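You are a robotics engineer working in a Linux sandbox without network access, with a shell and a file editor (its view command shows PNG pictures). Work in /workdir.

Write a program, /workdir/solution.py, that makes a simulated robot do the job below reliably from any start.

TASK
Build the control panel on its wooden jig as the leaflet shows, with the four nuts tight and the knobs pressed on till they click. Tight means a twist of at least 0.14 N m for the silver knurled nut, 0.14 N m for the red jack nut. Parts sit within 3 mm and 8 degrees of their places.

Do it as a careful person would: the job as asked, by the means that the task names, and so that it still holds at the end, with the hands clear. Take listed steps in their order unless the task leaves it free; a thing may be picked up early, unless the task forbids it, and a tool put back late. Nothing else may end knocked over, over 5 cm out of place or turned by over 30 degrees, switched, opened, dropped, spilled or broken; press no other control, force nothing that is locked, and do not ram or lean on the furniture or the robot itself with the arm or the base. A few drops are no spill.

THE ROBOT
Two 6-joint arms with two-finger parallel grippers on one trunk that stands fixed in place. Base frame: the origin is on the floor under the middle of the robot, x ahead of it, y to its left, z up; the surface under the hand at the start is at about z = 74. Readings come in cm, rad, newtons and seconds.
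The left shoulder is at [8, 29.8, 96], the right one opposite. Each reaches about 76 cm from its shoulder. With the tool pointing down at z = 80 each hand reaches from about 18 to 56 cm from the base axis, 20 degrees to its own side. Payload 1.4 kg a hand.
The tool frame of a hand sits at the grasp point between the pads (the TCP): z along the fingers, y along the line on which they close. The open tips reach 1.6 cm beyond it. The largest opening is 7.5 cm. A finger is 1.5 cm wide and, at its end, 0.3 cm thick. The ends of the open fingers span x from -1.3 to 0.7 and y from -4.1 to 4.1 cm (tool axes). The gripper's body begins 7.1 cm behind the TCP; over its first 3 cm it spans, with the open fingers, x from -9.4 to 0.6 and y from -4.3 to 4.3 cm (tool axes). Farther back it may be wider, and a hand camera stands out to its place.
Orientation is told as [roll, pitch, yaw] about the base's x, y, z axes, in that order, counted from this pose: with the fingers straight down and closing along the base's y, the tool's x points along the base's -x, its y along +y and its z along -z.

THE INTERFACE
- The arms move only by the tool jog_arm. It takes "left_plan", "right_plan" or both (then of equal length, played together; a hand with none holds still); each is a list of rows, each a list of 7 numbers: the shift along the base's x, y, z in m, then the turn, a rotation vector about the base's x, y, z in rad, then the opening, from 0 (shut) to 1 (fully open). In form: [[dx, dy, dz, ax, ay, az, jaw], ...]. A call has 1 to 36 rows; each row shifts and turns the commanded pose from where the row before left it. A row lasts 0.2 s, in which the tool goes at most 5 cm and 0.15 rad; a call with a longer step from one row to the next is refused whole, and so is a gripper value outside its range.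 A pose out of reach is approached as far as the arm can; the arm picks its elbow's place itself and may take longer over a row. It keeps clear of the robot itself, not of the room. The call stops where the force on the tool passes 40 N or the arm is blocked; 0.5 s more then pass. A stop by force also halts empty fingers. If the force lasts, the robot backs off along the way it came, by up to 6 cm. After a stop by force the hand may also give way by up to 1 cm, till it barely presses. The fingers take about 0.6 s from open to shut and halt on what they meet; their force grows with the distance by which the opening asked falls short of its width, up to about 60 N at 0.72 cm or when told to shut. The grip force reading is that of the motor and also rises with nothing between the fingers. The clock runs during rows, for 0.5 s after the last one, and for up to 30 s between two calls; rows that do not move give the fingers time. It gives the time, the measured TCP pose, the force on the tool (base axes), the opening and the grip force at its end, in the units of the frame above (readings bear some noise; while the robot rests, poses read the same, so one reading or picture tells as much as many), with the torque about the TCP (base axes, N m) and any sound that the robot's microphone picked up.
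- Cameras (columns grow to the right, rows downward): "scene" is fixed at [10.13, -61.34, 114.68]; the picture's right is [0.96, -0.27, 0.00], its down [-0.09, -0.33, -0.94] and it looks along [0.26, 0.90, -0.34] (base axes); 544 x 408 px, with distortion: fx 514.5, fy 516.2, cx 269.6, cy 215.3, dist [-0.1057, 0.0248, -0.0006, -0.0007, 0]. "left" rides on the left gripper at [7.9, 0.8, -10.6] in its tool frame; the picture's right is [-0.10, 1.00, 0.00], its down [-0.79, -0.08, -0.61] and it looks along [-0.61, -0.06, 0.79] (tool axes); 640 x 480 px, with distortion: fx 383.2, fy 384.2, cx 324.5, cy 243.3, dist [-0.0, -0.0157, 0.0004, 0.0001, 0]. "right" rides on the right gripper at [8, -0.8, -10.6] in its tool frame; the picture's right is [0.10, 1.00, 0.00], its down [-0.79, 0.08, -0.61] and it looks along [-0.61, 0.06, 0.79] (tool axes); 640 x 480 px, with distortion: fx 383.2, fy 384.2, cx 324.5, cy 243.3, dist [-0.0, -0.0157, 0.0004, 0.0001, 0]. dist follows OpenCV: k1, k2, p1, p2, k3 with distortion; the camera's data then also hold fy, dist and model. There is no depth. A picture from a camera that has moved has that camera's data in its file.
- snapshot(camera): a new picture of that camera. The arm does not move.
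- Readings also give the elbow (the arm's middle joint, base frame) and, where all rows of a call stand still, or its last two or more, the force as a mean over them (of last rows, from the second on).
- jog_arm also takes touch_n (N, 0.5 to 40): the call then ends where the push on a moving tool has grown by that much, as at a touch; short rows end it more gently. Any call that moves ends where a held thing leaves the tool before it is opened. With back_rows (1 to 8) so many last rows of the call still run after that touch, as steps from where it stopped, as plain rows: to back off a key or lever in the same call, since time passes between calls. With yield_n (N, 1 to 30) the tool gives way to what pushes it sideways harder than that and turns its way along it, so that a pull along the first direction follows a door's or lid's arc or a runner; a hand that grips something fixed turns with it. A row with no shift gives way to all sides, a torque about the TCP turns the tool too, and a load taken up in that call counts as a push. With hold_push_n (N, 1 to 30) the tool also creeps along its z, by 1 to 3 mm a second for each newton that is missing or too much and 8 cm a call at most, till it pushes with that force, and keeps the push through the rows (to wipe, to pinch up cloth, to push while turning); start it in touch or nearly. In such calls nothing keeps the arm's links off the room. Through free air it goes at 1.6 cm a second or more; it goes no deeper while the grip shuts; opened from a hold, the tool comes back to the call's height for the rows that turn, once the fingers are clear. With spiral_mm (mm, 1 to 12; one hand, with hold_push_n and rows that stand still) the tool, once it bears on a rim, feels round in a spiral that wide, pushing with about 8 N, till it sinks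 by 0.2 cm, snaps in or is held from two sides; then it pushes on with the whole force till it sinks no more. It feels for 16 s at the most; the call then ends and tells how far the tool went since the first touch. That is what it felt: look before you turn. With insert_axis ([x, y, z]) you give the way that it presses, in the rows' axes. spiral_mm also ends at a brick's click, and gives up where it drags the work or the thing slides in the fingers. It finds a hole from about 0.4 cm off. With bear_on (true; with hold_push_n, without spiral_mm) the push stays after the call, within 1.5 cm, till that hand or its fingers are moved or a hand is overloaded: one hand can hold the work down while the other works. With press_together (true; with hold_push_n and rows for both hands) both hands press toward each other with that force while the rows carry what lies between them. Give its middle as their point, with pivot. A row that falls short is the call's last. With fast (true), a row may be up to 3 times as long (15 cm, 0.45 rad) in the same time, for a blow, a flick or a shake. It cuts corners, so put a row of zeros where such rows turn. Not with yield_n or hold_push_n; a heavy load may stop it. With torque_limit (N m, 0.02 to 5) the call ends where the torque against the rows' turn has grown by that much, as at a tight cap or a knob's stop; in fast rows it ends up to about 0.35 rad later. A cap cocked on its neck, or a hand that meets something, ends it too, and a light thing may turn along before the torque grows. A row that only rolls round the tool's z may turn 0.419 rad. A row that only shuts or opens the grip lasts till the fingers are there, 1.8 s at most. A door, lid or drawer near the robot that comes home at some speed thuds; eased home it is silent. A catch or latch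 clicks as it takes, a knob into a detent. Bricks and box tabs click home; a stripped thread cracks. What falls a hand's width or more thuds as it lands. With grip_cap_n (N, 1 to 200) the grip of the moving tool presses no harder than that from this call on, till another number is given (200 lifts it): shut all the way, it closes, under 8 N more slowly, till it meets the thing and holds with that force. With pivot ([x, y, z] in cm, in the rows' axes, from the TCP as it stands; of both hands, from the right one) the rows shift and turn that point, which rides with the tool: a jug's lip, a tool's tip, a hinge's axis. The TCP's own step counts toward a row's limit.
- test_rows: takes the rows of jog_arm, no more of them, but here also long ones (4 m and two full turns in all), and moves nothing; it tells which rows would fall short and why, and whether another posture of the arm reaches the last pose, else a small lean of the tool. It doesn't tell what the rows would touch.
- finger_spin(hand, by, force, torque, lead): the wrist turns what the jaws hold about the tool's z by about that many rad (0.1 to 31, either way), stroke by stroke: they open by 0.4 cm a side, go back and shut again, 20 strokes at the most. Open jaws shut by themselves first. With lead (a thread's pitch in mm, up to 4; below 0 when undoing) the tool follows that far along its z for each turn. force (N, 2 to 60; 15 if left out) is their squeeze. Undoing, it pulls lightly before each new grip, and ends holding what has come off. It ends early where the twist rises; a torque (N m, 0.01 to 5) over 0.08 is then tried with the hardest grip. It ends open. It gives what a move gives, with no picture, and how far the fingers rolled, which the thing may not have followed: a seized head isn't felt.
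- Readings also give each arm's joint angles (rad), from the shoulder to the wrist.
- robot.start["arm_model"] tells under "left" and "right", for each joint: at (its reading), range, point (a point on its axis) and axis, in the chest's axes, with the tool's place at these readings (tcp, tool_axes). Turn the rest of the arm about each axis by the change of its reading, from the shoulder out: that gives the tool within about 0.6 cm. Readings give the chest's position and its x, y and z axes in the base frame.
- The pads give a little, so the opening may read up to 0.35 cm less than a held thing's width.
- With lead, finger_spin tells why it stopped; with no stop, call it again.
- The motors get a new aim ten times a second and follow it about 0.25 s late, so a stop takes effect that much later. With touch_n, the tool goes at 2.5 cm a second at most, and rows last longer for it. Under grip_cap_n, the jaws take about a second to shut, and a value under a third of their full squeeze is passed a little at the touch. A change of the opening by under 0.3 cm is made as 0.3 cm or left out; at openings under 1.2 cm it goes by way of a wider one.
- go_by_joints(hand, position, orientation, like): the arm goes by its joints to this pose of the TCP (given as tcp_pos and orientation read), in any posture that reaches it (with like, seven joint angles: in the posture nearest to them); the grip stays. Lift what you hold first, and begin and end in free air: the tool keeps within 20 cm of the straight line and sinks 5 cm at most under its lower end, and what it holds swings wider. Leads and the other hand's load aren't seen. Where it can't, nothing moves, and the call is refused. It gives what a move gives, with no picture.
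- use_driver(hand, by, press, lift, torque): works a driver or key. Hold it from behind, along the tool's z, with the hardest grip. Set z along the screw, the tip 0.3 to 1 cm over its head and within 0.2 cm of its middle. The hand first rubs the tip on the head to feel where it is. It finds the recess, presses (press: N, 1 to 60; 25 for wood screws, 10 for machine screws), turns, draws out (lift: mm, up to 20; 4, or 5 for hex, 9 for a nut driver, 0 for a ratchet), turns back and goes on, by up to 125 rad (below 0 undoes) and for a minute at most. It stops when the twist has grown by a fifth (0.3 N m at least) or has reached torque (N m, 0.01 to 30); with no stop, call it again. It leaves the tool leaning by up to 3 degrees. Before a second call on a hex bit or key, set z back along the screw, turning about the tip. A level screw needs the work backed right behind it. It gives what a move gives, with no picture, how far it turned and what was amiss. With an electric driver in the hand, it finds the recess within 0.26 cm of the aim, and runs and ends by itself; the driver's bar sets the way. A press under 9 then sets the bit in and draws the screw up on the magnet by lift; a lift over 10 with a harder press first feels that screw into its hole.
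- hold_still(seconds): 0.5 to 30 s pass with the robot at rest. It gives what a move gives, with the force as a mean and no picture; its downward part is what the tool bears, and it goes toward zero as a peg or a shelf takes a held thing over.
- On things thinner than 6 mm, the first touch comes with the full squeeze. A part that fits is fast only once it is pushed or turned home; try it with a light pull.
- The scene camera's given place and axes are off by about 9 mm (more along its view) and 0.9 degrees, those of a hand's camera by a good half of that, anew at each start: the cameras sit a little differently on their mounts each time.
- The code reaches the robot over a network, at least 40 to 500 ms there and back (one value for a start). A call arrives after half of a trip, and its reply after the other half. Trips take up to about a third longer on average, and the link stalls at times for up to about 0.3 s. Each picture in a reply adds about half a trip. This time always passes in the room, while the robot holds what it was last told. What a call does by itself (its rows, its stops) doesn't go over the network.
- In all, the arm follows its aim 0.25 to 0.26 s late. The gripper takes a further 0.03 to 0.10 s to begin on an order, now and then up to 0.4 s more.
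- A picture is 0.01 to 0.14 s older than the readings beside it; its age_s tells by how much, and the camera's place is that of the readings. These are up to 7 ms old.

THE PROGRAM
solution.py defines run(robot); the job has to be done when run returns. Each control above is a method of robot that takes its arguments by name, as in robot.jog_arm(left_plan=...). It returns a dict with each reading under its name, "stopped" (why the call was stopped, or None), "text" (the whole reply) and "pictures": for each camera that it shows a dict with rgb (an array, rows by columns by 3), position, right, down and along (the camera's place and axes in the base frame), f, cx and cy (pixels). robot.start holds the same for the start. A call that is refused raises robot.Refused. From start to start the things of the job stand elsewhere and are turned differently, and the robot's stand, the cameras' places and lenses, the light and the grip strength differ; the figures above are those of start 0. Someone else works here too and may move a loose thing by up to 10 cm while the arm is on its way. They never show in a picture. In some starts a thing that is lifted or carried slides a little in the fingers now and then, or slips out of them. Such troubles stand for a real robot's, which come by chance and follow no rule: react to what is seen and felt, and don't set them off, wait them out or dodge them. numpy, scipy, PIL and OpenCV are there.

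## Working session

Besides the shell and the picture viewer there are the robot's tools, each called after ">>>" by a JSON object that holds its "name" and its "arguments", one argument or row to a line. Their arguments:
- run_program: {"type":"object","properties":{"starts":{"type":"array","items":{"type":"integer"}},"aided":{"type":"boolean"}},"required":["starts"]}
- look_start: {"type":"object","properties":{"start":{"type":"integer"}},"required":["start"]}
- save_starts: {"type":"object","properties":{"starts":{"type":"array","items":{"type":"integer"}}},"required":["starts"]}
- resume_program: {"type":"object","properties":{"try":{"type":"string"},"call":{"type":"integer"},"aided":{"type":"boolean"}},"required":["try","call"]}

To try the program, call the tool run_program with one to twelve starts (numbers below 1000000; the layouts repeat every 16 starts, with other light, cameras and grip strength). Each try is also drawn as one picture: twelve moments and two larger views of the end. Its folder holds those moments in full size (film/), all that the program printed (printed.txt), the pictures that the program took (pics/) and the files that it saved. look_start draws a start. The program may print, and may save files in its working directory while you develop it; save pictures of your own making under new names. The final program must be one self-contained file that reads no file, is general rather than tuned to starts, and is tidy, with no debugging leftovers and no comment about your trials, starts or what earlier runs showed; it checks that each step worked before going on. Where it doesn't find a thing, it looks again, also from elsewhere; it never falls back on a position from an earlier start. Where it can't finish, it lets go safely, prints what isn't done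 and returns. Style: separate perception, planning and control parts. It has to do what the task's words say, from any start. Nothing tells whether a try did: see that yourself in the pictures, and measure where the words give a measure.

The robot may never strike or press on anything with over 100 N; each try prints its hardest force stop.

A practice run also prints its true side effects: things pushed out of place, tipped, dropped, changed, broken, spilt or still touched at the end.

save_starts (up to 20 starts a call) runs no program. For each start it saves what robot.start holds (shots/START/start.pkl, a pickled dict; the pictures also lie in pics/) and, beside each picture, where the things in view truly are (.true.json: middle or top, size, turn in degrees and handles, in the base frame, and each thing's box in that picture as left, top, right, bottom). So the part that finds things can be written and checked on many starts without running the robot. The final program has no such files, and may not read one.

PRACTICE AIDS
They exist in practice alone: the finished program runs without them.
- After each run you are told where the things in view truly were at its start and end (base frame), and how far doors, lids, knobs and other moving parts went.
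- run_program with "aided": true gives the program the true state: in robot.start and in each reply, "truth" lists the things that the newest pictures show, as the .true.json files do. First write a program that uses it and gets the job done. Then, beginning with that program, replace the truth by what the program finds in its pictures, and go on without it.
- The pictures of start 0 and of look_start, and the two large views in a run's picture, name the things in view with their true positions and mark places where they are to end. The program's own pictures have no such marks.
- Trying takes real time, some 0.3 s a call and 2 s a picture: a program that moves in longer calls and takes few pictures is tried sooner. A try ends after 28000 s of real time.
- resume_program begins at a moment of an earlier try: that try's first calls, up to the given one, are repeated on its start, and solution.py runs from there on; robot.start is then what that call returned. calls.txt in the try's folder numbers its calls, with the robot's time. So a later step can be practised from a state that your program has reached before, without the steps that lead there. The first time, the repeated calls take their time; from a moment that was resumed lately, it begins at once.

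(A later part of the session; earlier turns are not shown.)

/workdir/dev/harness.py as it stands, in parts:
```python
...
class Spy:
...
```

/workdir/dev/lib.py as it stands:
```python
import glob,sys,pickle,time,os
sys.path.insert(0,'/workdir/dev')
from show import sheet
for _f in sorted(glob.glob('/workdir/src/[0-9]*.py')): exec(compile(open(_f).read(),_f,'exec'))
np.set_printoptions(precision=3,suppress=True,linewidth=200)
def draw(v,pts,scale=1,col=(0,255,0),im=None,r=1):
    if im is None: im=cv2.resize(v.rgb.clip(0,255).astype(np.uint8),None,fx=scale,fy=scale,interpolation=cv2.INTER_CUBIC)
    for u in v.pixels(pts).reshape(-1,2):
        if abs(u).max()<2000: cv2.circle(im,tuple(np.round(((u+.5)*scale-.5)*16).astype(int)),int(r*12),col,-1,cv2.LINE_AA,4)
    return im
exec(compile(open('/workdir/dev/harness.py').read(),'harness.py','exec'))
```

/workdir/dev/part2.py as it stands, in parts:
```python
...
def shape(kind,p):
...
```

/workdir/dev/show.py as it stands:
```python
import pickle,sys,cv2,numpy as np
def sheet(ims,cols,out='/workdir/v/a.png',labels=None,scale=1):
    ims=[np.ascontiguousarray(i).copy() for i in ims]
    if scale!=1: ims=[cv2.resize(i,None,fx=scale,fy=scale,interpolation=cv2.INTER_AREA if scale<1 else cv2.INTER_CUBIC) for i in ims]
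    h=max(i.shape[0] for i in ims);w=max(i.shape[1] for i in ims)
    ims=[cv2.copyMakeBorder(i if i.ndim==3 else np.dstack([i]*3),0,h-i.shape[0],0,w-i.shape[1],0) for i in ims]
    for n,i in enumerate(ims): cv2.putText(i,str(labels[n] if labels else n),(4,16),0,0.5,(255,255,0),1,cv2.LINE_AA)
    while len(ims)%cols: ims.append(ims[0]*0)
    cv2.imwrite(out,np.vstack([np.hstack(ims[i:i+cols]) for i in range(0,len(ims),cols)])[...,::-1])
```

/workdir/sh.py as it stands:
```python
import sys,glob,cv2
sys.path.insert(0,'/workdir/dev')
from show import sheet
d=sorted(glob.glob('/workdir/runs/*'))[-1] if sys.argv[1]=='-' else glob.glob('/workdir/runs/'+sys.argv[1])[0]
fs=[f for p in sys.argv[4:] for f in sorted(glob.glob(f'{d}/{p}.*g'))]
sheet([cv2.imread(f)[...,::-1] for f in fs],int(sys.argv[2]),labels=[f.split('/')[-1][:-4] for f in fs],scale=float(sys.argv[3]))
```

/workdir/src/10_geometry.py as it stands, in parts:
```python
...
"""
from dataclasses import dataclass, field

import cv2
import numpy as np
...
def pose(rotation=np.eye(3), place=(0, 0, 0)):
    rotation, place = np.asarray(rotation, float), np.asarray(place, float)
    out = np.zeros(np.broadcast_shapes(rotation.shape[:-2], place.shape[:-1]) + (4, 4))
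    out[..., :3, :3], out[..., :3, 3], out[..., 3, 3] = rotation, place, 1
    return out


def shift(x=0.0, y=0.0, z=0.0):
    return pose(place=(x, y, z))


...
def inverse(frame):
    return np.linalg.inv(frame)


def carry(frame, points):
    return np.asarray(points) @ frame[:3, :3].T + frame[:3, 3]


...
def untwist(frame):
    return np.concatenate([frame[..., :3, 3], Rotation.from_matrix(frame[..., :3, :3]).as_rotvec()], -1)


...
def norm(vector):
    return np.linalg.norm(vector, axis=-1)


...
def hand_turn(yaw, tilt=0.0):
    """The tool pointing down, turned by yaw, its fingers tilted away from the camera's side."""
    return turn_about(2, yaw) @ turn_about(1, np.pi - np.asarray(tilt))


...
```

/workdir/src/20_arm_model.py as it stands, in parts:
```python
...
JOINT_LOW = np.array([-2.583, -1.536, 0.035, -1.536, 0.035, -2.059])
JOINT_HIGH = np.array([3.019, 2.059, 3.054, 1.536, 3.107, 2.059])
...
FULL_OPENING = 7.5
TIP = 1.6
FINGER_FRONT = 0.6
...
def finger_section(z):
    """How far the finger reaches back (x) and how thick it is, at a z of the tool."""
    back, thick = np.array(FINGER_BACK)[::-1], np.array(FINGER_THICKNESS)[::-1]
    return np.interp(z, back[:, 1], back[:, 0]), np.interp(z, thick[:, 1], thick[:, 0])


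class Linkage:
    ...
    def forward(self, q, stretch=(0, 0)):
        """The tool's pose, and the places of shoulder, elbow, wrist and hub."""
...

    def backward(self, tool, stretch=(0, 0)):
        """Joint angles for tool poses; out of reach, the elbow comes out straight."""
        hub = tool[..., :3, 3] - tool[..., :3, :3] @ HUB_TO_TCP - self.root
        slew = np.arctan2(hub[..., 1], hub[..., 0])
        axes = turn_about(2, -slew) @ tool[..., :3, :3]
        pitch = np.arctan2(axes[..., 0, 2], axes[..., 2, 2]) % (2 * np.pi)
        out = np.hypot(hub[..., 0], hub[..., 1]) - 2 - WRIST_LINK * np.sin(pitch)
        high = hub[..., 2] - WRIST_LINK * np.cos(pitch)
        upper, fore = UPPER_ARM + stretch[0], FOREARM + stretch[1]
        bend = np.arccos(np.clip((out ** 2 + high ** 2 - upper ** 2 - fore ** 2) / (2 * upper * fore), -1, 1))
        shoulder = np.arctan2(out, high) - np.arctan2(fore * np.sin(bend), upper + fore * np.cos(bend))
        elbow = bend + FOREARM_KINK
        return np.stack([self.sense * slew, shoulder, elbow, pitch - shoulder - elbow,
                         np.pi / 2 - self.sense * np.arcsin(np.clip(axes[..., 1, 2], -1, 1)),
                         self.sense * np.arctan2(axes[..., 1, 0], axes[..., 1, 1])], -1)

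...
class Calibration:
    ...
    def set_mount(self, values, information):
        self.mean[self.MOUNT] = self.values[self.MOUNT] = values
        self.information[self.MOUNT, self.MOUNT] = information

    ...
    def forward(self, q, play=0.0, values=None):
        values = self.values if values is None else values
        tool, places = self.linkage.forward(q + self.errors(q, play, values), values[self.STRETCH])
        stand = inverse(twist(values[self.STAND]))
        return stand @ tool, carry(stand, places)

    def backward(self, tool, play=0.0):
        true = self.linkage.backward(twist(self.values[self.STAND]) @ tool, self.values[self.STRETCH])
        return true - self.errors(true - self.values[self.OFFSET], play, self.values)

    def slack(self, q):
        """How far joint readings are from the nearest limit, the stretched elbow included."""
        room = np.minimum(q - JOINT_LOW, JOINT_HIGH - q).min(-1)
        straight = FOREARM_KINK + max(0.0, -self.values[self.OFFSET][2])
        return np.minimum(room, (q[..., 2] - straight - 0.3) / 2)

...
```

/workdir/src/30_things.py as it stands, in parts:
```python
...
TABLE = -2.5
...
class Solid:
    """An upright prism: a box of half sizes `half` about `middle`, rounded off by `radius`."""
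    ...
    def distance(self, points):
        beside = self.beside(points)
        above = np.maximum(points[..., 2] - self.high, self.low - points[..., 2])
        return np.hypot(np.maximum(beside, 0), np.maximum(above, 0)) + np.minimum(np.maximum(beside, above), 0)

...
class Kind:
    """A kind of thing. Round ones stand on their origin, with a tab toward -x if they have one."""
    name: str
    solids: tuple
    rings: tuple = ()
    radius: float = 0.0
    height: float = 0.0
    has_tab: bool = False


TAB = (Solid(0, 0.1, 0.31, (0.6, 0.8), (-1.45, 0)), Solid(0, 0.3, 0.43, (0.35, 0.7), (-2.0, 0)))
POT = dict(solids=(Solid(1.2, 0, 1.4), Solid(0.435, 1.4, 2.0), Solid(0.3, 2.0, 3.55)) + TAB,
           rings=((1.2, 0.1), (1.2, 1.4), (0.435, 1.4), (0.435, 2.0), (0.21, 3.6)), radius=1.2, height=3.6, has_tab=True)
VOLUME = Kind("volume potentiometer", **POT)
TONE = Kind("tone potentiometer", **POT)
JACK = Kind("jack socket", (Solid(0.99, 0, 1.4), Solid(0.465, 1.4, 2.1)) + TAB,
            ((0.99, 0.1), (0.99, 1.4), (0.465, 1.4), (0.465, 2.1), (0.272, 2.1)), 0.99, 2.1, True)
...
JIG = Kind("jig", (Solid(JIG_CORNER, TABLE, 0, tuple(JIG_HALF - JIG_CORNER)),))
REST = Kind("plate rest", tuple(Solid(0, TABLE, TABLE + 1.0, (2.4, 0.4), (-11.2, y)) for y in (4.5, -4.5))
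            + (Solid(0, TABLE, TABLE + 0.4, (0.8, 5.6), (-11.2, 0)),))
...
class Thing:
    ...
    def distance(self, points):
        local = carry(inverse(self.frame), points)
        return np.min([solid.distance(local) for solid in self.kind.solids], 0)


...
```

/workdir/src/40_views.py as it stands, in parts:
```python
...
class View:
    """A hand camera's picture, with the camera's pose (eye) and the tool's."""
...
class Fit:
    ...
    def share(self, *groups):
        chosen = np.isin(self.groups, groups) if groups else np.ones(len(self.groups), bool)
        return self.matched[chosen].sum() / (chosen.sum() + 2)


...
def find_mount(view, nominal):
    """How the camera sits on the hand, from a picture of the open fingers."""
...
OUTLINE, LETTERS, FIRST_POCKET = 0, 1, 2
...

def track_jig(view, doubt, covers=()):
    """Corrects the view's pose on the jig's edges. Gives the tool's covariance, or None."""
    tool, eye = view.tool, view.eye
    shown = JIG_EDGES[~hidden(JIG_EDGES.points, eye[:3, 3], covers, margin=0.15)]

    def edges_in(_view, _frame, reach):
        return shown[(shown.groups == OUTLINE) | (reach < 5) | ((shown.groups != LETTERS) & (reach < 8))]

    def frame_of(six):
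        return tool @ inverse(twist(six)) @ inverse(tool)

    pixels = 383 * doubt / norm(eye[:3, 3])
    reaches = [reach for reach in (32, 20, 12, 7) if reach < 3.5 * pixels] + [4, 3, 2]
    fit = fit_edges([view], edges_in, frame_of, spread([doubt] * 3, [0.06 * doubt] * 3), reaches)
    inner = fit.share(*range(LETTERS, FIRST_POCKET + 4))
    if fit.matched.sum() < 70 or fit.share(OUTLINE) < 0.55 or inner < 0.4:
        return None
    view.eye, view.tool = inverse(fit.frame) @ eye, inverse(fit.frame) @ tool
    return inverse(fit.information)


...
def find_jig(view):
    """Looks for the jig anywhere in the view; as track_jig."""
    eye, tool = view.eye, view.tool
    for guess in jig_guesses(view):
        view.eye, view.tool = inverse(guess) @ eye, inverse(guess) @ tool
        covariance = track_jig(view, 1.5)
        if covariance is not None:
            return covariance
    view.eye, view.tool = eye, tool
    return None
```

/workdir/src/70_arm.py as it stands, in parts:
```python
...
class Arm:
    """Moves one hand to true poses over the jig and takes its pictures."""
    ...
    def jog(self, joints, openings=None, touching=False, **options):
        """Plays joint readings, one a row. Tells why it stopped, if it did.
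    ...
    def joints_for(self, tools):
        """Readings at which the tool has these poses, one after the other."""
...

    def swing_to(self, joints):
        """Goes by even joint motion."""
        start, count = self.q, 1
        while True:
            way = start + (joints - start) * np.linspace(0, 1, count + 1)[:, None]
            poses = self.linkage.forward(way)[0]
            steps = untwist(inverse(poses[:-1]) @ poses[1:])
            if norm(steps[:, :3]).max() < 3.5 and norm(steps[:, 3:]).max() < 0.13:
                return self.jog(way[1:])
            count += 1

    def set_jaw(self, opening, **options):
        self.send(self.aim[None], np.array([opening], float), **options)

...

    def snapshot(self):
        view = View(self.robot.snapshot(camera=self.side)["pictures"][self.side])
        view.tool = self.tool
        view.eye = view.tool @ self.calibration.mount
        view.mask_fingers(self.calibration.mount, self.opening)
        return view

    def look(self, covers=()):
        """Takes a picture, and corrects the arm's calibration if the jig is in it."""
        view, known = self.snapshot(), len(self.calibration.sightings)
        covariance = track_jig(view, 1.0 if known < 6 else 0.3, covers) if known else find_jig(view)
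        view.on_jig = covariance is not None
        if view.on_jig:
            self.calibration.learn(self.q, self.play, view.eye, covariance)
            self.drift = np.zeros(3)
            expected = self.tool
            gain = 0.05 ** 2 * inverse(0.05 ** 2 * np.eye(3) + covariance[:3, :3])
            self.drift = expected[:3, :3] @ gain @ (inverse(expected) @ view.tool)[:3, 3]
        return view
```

```bash
cd /workdir; python - <<'E'
import re
p='src/20_arm_model.py';s=open(p).read()
s=s.replace('''    def backward(self, tool, stretch=(0, 0)):
        """Joint angles for tool poses; out of reach, the elbow comes out straight."""''','''    def backward(self, tool, stretch=(0, 0), least_bend=0.0):
        """Joint angles for tool poses; out of reach, the elbow keeps its least bend."""''')
s=s.replace('''        shoulder = np.arctan2(out, high) - np.arctan2(fore''','''        bend = np.maximum(bend, least_bend)
        shoulder = np.arctan2(out, high) - np.arctan2(fore''')
s=s.replace("tool, self.values[self.STRETCH])\n        return true -","tool, self.values[self.STRETCH], 0.2)\n        return true -")
open(p,'w').write(s)
E
cat > src/60_planning.py <<'E'
# ======================================================================================
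# Planning: room, ways and viewpoints
# ======================================================================================

LEAFLET_FOOT, LEAFLET_LEAN = 18.5, 0.49
NEIGHBOURS = Kind("neighbouring work", (Solid(0, TABLE, 0.6, (9.5, 10), (0.5, -36.3)),
                                        Solid(0, TABLE, 8.0, (25, 10), (0, 44))))
PLATFORM = Kind("robot's platform", (Solid(0, 0, 89.5, (16.5, 60)),))
TRAVEL_HEIGHT = 1.8
YAWS = np.radians(np.arange(-180, 180, 10))


def hand_spheres(opening):
    """The hand as spheres (x, y, z, radius) in the tool's frame, padded more the farther from the tips."""
    spheres = [(8.6, 0, -11.5, 3.6), (-4.4, 0, -16.6, 5.5)]
    spheres += [(x, y, z, 0.6) for x in np.linspace(-9.4, 0.6, 5) for y in (-4.3, 0, 4.3) for z in (-7.1, -10.1)]
    for z in (1.6, 1.15, 0.6, 0.0, -0.8, -1.8, -3.2, -5.0):
        back, thick = finger_section(z)
        spheres += [(x, side * (opening / 2 + y), z, 0.04 * (TIP - z)) for side in (1, -1) for y in (0, thick)
                    for x in np.linspace(back, FINGER_FRONT, 3 + int(-back))]
    return np.array(spheres)


def thing_spheres(kind, held):
    """A held thing's outline as spheres in the tool's frame."""
    points = FIXED_EDGES[kind].points[::3]
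    return np.c_[carry(held, points), np.zeros(len(points))]


class Bench:
    """What is known to be on the table."""

    def __init__(self):
        self.fixed = [Thing(JIG), Thing(REST), Thing(NEIGHBOURS)]
        self.platform = Thing(PLATFORM)
        self.loose, self.fitted = [], []

    def things(self, but=()):
        return [thing for thing in self.fixed + self.loose + self.fitted if thing not in but]

    def room(self, tools, spheres, but=(), enough=2.0):
        """For each tool pose, the least gap between the spheres and anything else; below 0 if they meet."""
        points = spheres[:, :3] @ np.swapaxes(tools[:, :3, :3], 1, 2) + tools[:, None, :3, 3]
        radii, height = np.broadcast_to(spheres[:, 3], points.shape[:2]), points[..., 2] - TABLE
        gaps = (LEAFLET_FOOT - points[..., 0]) * np.cos(LEAFLET_LEAN) + height * np.sin(LEAFLET_LEAN)
        gaps = np.minimum(gaps, self.platform.distance(points)) - radii
        gaps[height - radii < -0.06] = -1
        for thing in self.things(but):
            near = norm(points - thing.place) < thing.kind.extent + radii + enough
            gaps[near] = np.minimum(gaps[near], thing.distance(points[near]) - radii[near])
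        return np.minimum(gaps.min(1), enough)


def raised(tool, spheres, height):
    """The tool's pose, lifted if need be till the spheres are above the height."""
    return shift(z=max(0.0, height - (carry(tool, spheres[:, :3])[:, 2] - spheres[:, 3]).min())) @ tool


def eased(linkage, start, end, step=3.8):
    """Joint rows from start to end that begin and finish gently."""
    for count in range(1, 200):
        part = np.linspace(0, 1, count + 1)
        way = start + (end - start) * (part - 0.12 * np.sin(2 * np.pi * part))[:, None]
        poses = linkage.forward(way)[0]
        steps = untwist(inverse(poses[:-1]) @ poses[1:])
        if norm(steps[:, :3]).max() < min(step, 0.8 * count) and norm(steps[:, 3:]).max() < 0.135:
            return way[1:]


def plan_way(bench, arm, goal, spheres, but=()):
    """Joint rows up, across and down to the goal, as low as leaves room; None if there is no way."""
    calibration, start = arm.calibration, arm.tool
    for detour in (False, True):
        for height in TRAVEL_HEIGHT + np.array([0, 1.2, 2.4, 3.4, 5, 8]):
            corners = [calibration.backward(raised(tool, spheres, height)) for tool in (start, goal)]
            if detour:
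                middle = calibration.forward(np.mean(corners, 0))[0]
                middle[:2, 3] = -4, middle[1, 3] / 2
                corners.insert(1, calibration.backward(raised(middle, spheres, height)))
            across = np.vstack([np.linspace(a, b, 24) for a, b in zip(corners, corners[1:])])
            if (bench.room(calibration.forward(across)[0], spheres, but).min() > 0.6
                    and (across > JOINT_LOW).all() and (across < JOINT_HIGH).all()):
                corners = [arm.q] + corners + [arm.joints_for(goal[None])[0]]
                return np.vstack([eased(arm.linkage, a, b) for a, b in zip(corners, corners[1:])
                                  if b is corners[-1] or np.abs(b - a).max() > 0.003])
    return None


def viewpoints(bench, arm, target, distance):
    """Tool poses from which the camera has the target clear of the fingers, and what speaks against each."""
    yaws, tilts = (grid.ravel() for grid in np.meshgrid(YAWS, np.radians(np.arange(-10, 36, 5))))
    axes = hand_turn(yaws, tilts)
    tools = pose(axes, target - axes @ (arm.linkage.mount[:3, 3] + distance * np.array([-0.39, 0, 0.92])))
    q = arm.calibration.backward(tools)
    good = (arm.calibration.slack(q) > 0.05) & (tools[:, 2, 3] > TRAVEL_HEIGHT + 2)
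    good[good] = bench.room(tools[good], hand_spheres(FULL_OPENING)) > 1.5
    costs = 2 * tilts + 0.25 * np.abs(q[:, 5]) + np.abs(q[:, 4] - np.pi / 2)
    return tools[good], costs[good]


E
python - <<'E'
p='/workdir/src/30_things.py';s=open(p).read()
s=s.replace('''    has_tab: bool = False

''','''    has_tab: bool = False

    @cached_property
    def extent(self):
        """How far it reaches from its origin."""
        return max(np.hypot(norm(np.abs(solid.middle) + solid.half) + solid.radius, max(solid.high, -solid.low))
                   for solid in self.solids)

''',1)
open(p,'w').write(s)
p='/workdir/src/10_geometry.py';s=open(p).read()
s=s.replace("from dataclasses import dataclass, field\n","from dataclasses import dataclass, field\nfrom functools import cached_property\n")
open(p,'w').write(s)
p='/workdir/src/40_views.py';s=open(p).read()
s=s.replace('''def track_jig(view, doubt, covers=()):''','''def track_jig(view, doubt, covers=(), strict=False):''')
s=s.replace('''        return None
    view.eye, view.tool = inverse(fit.frame) @ eye''','''        return None
    if strict and (fit.matched.sum() < 220 or fit.share(LETTERS) < 0.45):
        return None
    view.eye, view.tool = inverse(fit.frame) @ eye''')
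s=s.replace("covariance = track_jig(view, 1.5)","covariance = track_jig(view, 1.5, strict=True)")
open(p,'w').write(s)
p='/workdir/src/70_arm.py';s=open(p).read()
a=s.index("    def swing_to(self, joints):");b=s.index("    def set_jaw(")
s=s[:a]+'''    def swing_to(self, joints):
        return self.jog(eased(self.linkage, self.q, joints))

'''+s[b:]
s=s.replace('''        covariance = track_jig(view, 1.0 if known < 6 else 0.3, covers) if known else find_jig(view)
''','''        covariance = track_jig(view, 1.0 if known < 6 else 0.3, covers, known < 6) if known else None
        if covariance is None and known < 6:
            covariance = find_jig(view)
''')
open(p,'w').write(s)
E
cat > src/80_skills.py <<'E'
# ======================================================================================
# Control: getting ready and looking around
# ======================================================================================

class Stuck(Exception):
    """A step can't be done."""


class Worker:
    """Both arms at the bench; one works while the other is parked."""

    def __init__(self, robot):
        state = dict(robot.start)
        self.arms = [Arm(robot, side, state) for side in ("left", "right")]
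        self.bench = Bench()
        self.out = None

    @staticmethod
    def park_pose(arm):
        return pose(hand_turn(0), (27, -42 * arm.linkage.sense, 96))

    def park(self):
        arm = self.out
        if arm:
            self.go(arm, arm.calibration.stand @ self.park_pose(arm))
            self.out = None

    def go(self, arm, goal, spheres=None, but=()):
        if self.out is not arm:
            self.park()
            self.out = arm
        spheres = hand_spheres(arm.jaw) if spheres is None else spheres
        way = plan_way(self.bench, arm, goal, spheres, but)
        if way is None:
            raise Stuck("the hand has no free way")
        arm.drift = np.zeros(3)
        return arm.jog(way)

    def find_jig_with(self, arm):
        """Learns how the camera sits on the hand, then looks for the jig."""
        shots, side = [], -arm.linkage.sense
        for x, y, tilt in ((30, 20, 0), (30, 8, 0.17), (38, 4, 0.17)):
            arm.swing_to(arm.linkage.backward(pose(hand_turn(0, tilt), (x, y * side, 96))))
            shots.append(arm.shoot())
        mount = find_mount(View(dict(shots[0], rgb=np.mean([shot["rgb"] for shot in shots], 0))), arm.linkage.mount)
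        arm.calibration.set_mount(mount.values, mount.information)
        for x, y, yaw in ((38, -4, -0.3), (33, 10, 0), (33, -8, -0.3), (42, 6, -0.3), (38, 16, 0), (28, 0, -0.6)):
            if arm.look().on_jig:
                return
            arm.swing_to(arm.linkage.backward(pose(hand_turn(yaw * side, 0.17), (x, y * side, 94))))
        raise Stuck("the jig can't be found")

    def calibrate(self, arm):
        """Looks at the jig from postures like those of the work."""
        self.find_jig_with(arm)
        self.out, side = arm, -arm.linkage.sense
        self.bench.platform.frame = arm.calibration.stand
        for yaw, tilt, height, y in ((0, 0, 12, 0), (-50, 10, 9, 2), (-100, 0, 11, 0), (-70, 22, 8, -2), (-20, -8, 8, -3),
                                     (35, 15, 8, 2), (60, 0, 9, 0), (0, 25, 7, 3), (-30, 0, 6, 0)):
            axes = hand_turn(np.radians(yaw * side), np.radians(tilt))
            camera, sight = axes @ arm.linkage.mount[:3, 3], axes @ [-0.37, 0, 0.93]
            tool = pose(axes, [0, y * side, 0] + sight * (height + camera[2]) / sight[2] - camera)
            if (arm.calibration.slack(arm.calibration.backward(tool)) > 0.03
                    and self.bench.room(tool[None], hand_spheres(FULL_OPENING))[0] > 1.5):
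                self.go(arm, tool)
                arm.look(self.bench.things())

    def get_ready(self):
        for arm in self.arms:
            arm.swing_to(arm.linkage.backward(self.park_pose(arm)))
        for arm in self.arms:
            self.park()
            self.calibrate(arm)

    def best_viewpoint(self, target, distance):
        """The arm and the pose from which a place is best seen."""
        choices = []
        for arm in self.arms:
            tools, costs = viewpoints(self.bench, arm, target, distance)
            choices += [(cost + 0.15 * (arm is not self.out), arm, tool) for tool, cost in zip(tools, costs)]
        return min(choices, key=lambda choice: choice[0])[1:] if choices else (None, None)

    def look_over(self, targets, distance):
        """Pictures of these places, taken with as few changes of arm as may be."""
        plans = [self.best_viewpoint(target, distance) for target in targets]
        views = []
        for arm in sorted(self.arms, key=lambda arm: arm is not self.out):
            for tool in (tool for chosen, tool in plans if chosen is arm):
                arm.jaw = FULL_OPENING
                self.go(arm, tool)
                views.append(arm.look(self.bench.things()))
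        return views


SURVEY = [np.array([x, y, TABLE]) for row, y in enumerate((-20, -7, 6, 18)) for x in (-13, 0, 12)[::(-1) ** row]]


E
python - <<'E'
p='/workdir/src/70_arm.py';s=open(p).read()
s=s.replace('''    def snapshot(self):
        view = View(self.robot.snapshot(camera=self.side)["pictures"][self.side])
''','''    def shoot(self):
        return self.robot.snapshot(camera=self.side)["pictures"][self.side]

    def snapshot(self):
        view = View(self.shoot())
''')
open(p,'w').write(s)
E
cat >> dev/harness.py <<'E'

def pack(v):
    d=dict(vars(v));d['rgb']=cv2.imencode('.png',v.rgb.astype(np.uint8))[1];d['free']=np.packbits(v.free);del d['grey'];return d
def unpack(d):
    v=View.__new__(View);vars(v).update(d);v.rgb=cv2.imdecode(d['rgb'],1).astype(np.float32);v.free=np.unpackbits(d['free']).reshape(v.rgb.shape[:2])
    v.grey=cv2.GaussianBlur(v.rgb@np.float32([.5,.5,0]),(0,0),.6);return v
E
cat > solution.py <<'E'
import sys; sys.path.insert(0,'/workdir/dev')
from lib import *
def run(robot):
    robot=Spy(robot);w=Worker(robot);t0=time.process_time();log=[];TR={}
    look=Arm.look
    def spy(a,c=()):
        b=a.tool;v=look(a,c);log.append(f"{a.side[0]}{int(v.on_jig)}:{norm((v.tool-b)[:3,3])*10:.0f}")
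        for t in robot.truth or (): TR[(t['name'],tuple(t['centre']))]=t
        return v
    Arm.look=spy
    w.get_ready();log.append('|');V=w.look_over(SURVEY,25)
    pickle.dump(dict(views=[pack(v) for v in V],truth=list(TR.values()),stand=[a.calibration.stand for a in w.arms],cal=[(a.calibration.values,a.calibration.mean,a.calibration.information,a.calibration.sightings) for a in w.arms],chest=robot.start['chest position']),open('survey.pkl','wb'))
    print(' '.join(log),len(V),robot.n,round(time.process_time()-t0,1),w.arms[0].calibration.values[:2].round(1))
E
```

```text
(no output)
```

>>> {"name": "run_program", "arguments": {
  "starts": [0,13,15],
  "aided": true
}}

```text
start 0: the program crashed; ended at 32 s after 20 calls; force stops 0; side effects: none; picture: runs/013_start0/film.png
truly, at the start (base frame, cm): large volume potentiometer middle [27.7, 30.6, 75.8], turned -83.0 degrees; large volume potentiometer middle [32.5, 23.9, 75.8], turned -105.0 degrees; blue tone potentiometer middle [38.5, 29.6, 75.8], turned 72.0 degrees; black jack socket middle [41.3, 18.3, 75.0], turned 94.0 degrees; tapered control panel middle [25.3, 2.1, 74.8], turned -86.0 degrees; silver knurled nut middle [44.9, 7.7, 74.4], turned -10.0 degrees; silver knurled nut middle [32.4, -7.6, 74.4], turned -179.0 degrees; silver knurled nut middle [19.3, -3.0, 74.4], turned 29.0 degrees; red jack nut middle [42.7, -10.7, 74.4], turned -179.0 degrees; black skirted knob middle [44.6, 12.7, 74.9], turned 166.0 degrees; black skirted knob middle [23.5, 23.9, 74.9], turned -32.0 degrees; black skirted knob middle [47.7, 26.2, 74.9], turned -9.0 degrees; steel pole piece middle [27.0, -18.0, 75.8], turned -90.0 degrees; steel pole piece middle [31.0, -18.0,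 75.8], turned -90.0 degrees; steel pole piece middle [35.0, -18.0, 75.8], turned -90.0 degrees; steel pole piece middle [39.0, -18.0, 75.8], turned -90.0 degrees
truly, at the end (base frame, cm): large volume potentiometer middle [27.7, 30.6, 75.8], turned -83.0 degrees; large volume potentiometer middle [32.5, 23.9, 75.8], turned -105.0 degrees; blue tone potentiometer middle [38.5, 29.6, 75.8], turned 72.0 degrees; black jack socket middle [41.3, 18.3, 75.0], turned 94.0 degrees; tapered control panel middle [25.3, 2.1, 74.8], turned -86.0 degrees; silver knurled nut middle [44.9, 7.7, 74.4], turned -10.0 degrees; silver knurled nut middle [32.4, -7.6, 74.4], turned -179.0 degrees; silver knurled nut middle [19.3, -3.0, 74.4], turned 29.0 degrees; red jack nut middle [42.7, -10.7, 74.4], turned -179.0 degrees; black skirted knob middle [44.6, 12.7, 74.9], turned 166.0 degrees; black skirted knob middle [23.5, 23.9, 74.9], turned -32.0 degrees; black skirted knob middle [47.7, 26.2, 74.9], turned -9.0 degrees; green pickup base middle [21.3, -35.5, 76.2], turned -90.0 degrees; grey bar magnet middle [27.5, -51.5, 74.4], turned -90.0 degrees; grey bar magnet middle [22.5, -51.5, 74.4], turned -90.0 degrees; wound coil middle [34.0, -52.0, 74.7], turned -90.0 degrees
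Traceback (most recent call last):
  File "solution.py", line 11, in run
    w.get_ready();log.append('|');V=w.look_over(SURVEY,25)
    ~~~~~~~~~~~^^
  File "/workdir/src/80_skills.py", line 73, in get_ready
    self.calibrate(arm)
    ~~~~~~~~~~~~~~^^^^^
  File "/workdir/src/80_skills.py", line 55, in calibrate
    self.find_jig_with(arm)
    ~~~~~~~~~~~~~~~~~~^^^^^
  File "/workdir/src/80_skills.py", line 51, in find_jig_with
    raise Stuck("the jig can't be found")
lib.Stuck: the jig can't be found

start 13: the program ran to its end; ended at 115 s after 58 calls; force stops 0; side effects: none; picture: runs/013_start13/film.png
truly, at the start (base frame, cm): large volume potentiometer middle [33.1, 21.5, 75.8], turned 35.0 degrees; large volume potentiometer middle [54.9, 4.4, 75.8], turned -112.0 degrees; blue tone potentiometer middle [59.7, -1.2, 75.8], turned 114.0 degrees; black jack socket middle [63.5, 10.5, 75.0], turned 139.0 degrees; tapered control panel middle [36.1, 6.5, 75.1], turned -94.0 degrees; silver knurled nut middle [43.0, 3.9, 74.4], turned -21.0 degrees; silver knurled nut middle [49.2, -14.2, 74.4], turned -3.0 degrees; silver knurled nut middle [45.1, -8.2, 74.4], turned 15.0 degrees; red jack nut middle [55.8, 13.5, 74.4], turned 47.0 degrees; black skirted knob middle [52.5, 18.5, 74.9], turned 94.0 degrees; black skirted knob middle [52.7, 23.5, 74.9], turned 26.0 degrees; green pickup base middle [36.3, -40.5, 76.2], turned -90.0 degrees; grey bar magnet middle [37.5, -56.5, 74.4], turned -90.0 degrees; steel pole piece middle [42.0, -27.0, 75.8], turned -90.0 degrees; grey bar magnet middle [42.5, -56.5, 74.4], turned -90.0 degrees; steel pole piece middle [46.0, -27.0, 75.8], turned -90.0 degrees
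truly, at the end (base frame, cm): large volume potentiometer middle [33.1, 21.5, 75.8], turned 35.0 degrees; large volume potentiometer middle [54.9, 4.4, 75.8], turned -112.0 degrees; blue tone potentiometer middle [59.7, -1.2, 75.8], turned 114.0 degrees; black jack socket middle [63.5, 10.5, 75.0], turned 139.0 degrees; tapered control panel middle [36.1, 6.5, 75.1], turned -94.0 degrees; silver knurled nut middle [49.2, -14.2, 74.4], turned -3.0 degrees; silver knurled nut middle [45.1, -8.2, 74.4], turned 15.0 degrees; red jack nut middle [55.8, 13.5, 74.4], turned 47.0 degrees; black skirted knob middle [52.5, 18.5, 74.9], turned 94.0 degrees; black skirted knob middle [52.7, 23.5, 74.9], turned 26.0 degrees; black skirted knob middle [62.9, -10.3, 74.9], turned 72.0 degrees; green pickup base middle [36.3, -40.5, 76.2], turned -90.0 degrees; grey bar magnet middle [37.5, -56.5, 74.4], turned -90.0 degrees; steel pole piece middle [42.0, -27.0, 75.8], turned -90.0 degrees; grey bar magnet middle [42.5, -56.5, 74.4], turned -90.0 degrees; steel pole piece middle [42.0, -23.0, 75.8], turned -90.0 degrees
l1:90 l1:2 l1:3 l1:1 l1:1 l1:1 l1:1 r1:97 r1:3 r1:1 | r0:0 r1:3 r0:0 r1:2 r1:0 r1:1 l1:3 l1:3 l1:1 l1:1 l1:1 l0:0 12 58 2.4 [45.9  4.8]

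start 15: the program ran to its end; ended at 125 s after 82 calls; force stops 0; side effects: none; picture: runs/013_start15/film.png
truly, at the start (base frame, cm): large volume potentiometer middle [26.6, 16.2, 75.8], turned 27.0 degrees; large volume potentiometer middle [34.8, 18.0, 75.8], turned -22.0 degrees; blue tone potentiometer middle [18.9, 24.6, 75.8], turned 140.0 degrees; black jack socket middle [45.4, 13.2, 75.0], turned 140.0 degrees; tapered control panel middle [18.9, 11.7, 74.9], turned -80.0 degrees; silver knurled nut middle [35.0, -13.1, 74.4], turned -174.0 degrees; silver knurled nut middle [27.3, 0.0, 74.4], turned 28.0 degrees; silver knurled nut middle [27.1, 9.8, 74.4], turned 132.0 degrees; red jack nut middle [39.9, 9.7, 74.4], turned 133.0 degrees; black skirted knob middle [44.0, -10.5, 74.9], turned -76.0 degrees; black skirted knob middle [41.7, -3.7, 74.9], turned 47.0 degrees; black skirted knob middle [32.1, -7.7, 74.9], turned -84.0 degrees; steel pole piece middle [31.0, -23.0, 75.8], turned -90.0 degrees; steel pole piece middle [35.0, -23.0, 75.8], turned -90.0 degrees; steel pole piece middle [27.0, -23.0, 75.8], turned -90.0 degrees; steel pole piece middle [39.0, -23.0, 75.8], turned -90.0 degrees
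truly, at the end (base frame, cm): large volume potentiometer middle [26.6, 16.2, 75.8], turned 27.0 degrees; large volume potentiometer middle [34.8, 18.0, 75.8], turned -22.0 degrees; blue tone potentiometer middle [18.9, 24.6, 75.8], turned 140.0 degrees; black jack socket middle [45.4, 13.2, 75.0], turned 140.0 degrees; tapered control panel middle [18.9, 11.7, 74.9], turned -80.0 degrees; silver knurled nut middle [35.0, -13.1, 74.4], turned -174.0 degrees; silver knurled nut middle [27.3, 0.0, 74.4], turned 28.0 degrees; silver knurled nut middle [27.1, 9.8, 74.4], turned 132.0 degrees; red jack nut middle [39.9, 9.7, 74.4], turned 133.0 degrees; black skirted knob middle [44.0, -10.5, 74.9], turned -76.0 degrees; black skirted knob middle [41.7, -3.7, 74.9], turned 47.0 degrees; black skirted knob middle [32.1, -7.7, 74.9], turned -84.0 degrees; green pickup base middle [21.3, -40.5, 76.2], turned -90.0 degrees; steel pole piece middle [27.0, -27.0, 75.8], turned -90.0 degrees; steel pole piece middle [31.0, -27.0, 75.8], turned -90.0 degrees; grey bar magnet middle [27.5, -56.5, 74.4], turned -90.0 degrees
l0:0 l0:0 l1:80 l1:2 l1:1 l1:0 l1:1 l1:1 l1:1 l1:1 l1:1 r0:0 r0:0 r0:0 r1:81 r1:2 r1:2 r1:1 r1:1 r1:1 r1:0 r1:2 | r1:3 r1:1 r1:1 r1:1 r1:1 r1:1 l1:2 l1:1 l1:0 l1:1 l1:1 l1:1 12 82 3.2 [31.9  4.4]
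```

```bash
cd /workdir; ls runs/013_start0/pics; python sh.py 013_start0 3 0.6 'pics/*left'
```

```text
000_left.json
000_left.png
000_right.json
000_right.png
000_scene.json
000_scene.png
005_left.json
005_left.png
008_left.json
008_left.png
010_left.json
010_left.png
011_left.json
011_left.png
013_left.json
013_left.png
016_left.json
016_left.png
019_left.json
019_left.png
021_left.json
021_left.png
024_left.json
024_left.png
```

View /workdir/v/a.png

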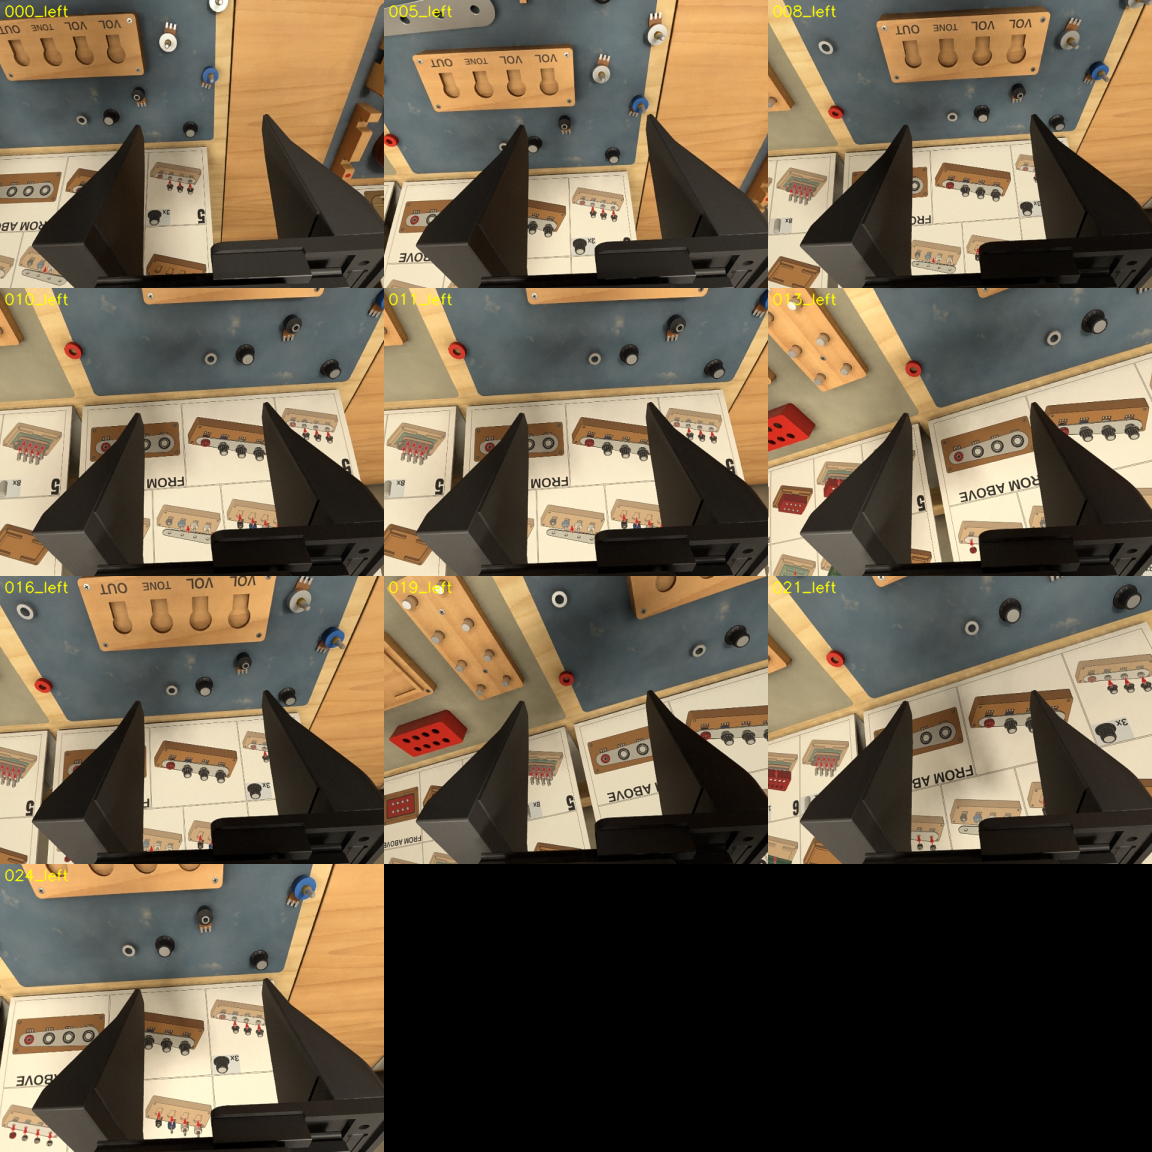

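```bash
cd /workdir; python - <<'E'
p='/workdir/src/80_skills.py';s=open(p).read()
a=s.index("    def find_jig_with(");b=s.index("    def get_ready(")
s=s[:a]+'''    def find_jig_with(self, arm):
        """Learns how the camera sits on the hand, then looks for the jig."""
        def visit(x, y, tilt):
            arm.swing_to(arm.linkage.backward(pose(hand_turn(0, tilt), (x, -y * arm.linkage.sense, 96))))

        shots = []
        for spot in ((28, 22, 0), (26, 12, 0.05), (30, 4, 0.15)):
            visit(*spot)
            shots.append(arm.shoot())
        mount = find_mount(View(dict(shots[0], rgb=np.mean([shot["rgb"] for shot in shots], 0))), arm.linkage.mount)
        arm.calibration.set_mount(mount.values, mount.information)
        for spot in ((34, -4, 0.25), (27, -3, 0), (34, 9, 0.25), (27, 9, 0), (30, -10, 0.15), (30, 16, 0.15), (24, 3, 0)):
            if arm.look().on_jig:
                return
            visit(*spot)
        raise Stuck("the jig can't be found")

    def calibrate(self, arm):
        """Looks at the jig from postures that differ as much as they can."""
        self.find_jig_with(arm)
        self.out, self.bench.platform.frame = arm, arm.calibration.stand
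        visited = [arm.q]
        for distance in (26, 22, 19, 22, 19, 22, 19, 19):
            tools = np.vstack([viewpoints(self.bench, arm, np.array([0, y, 0]), distance)[0] for y in (-3, 3)])
            gaps = norm((arm.calibration.backward(tools)[:, None] - visited) * [1, 1, 1, 1, 1.5, 0.4])
            if len(tools):
                self.go(arm, tools[gaps.min(1).argmax()])
                arm.look(self.bench.things())
                visited.append(arm.q)

'''+s[b:]
open(p,'w').write(s)
E
```

```text
(no output)
```

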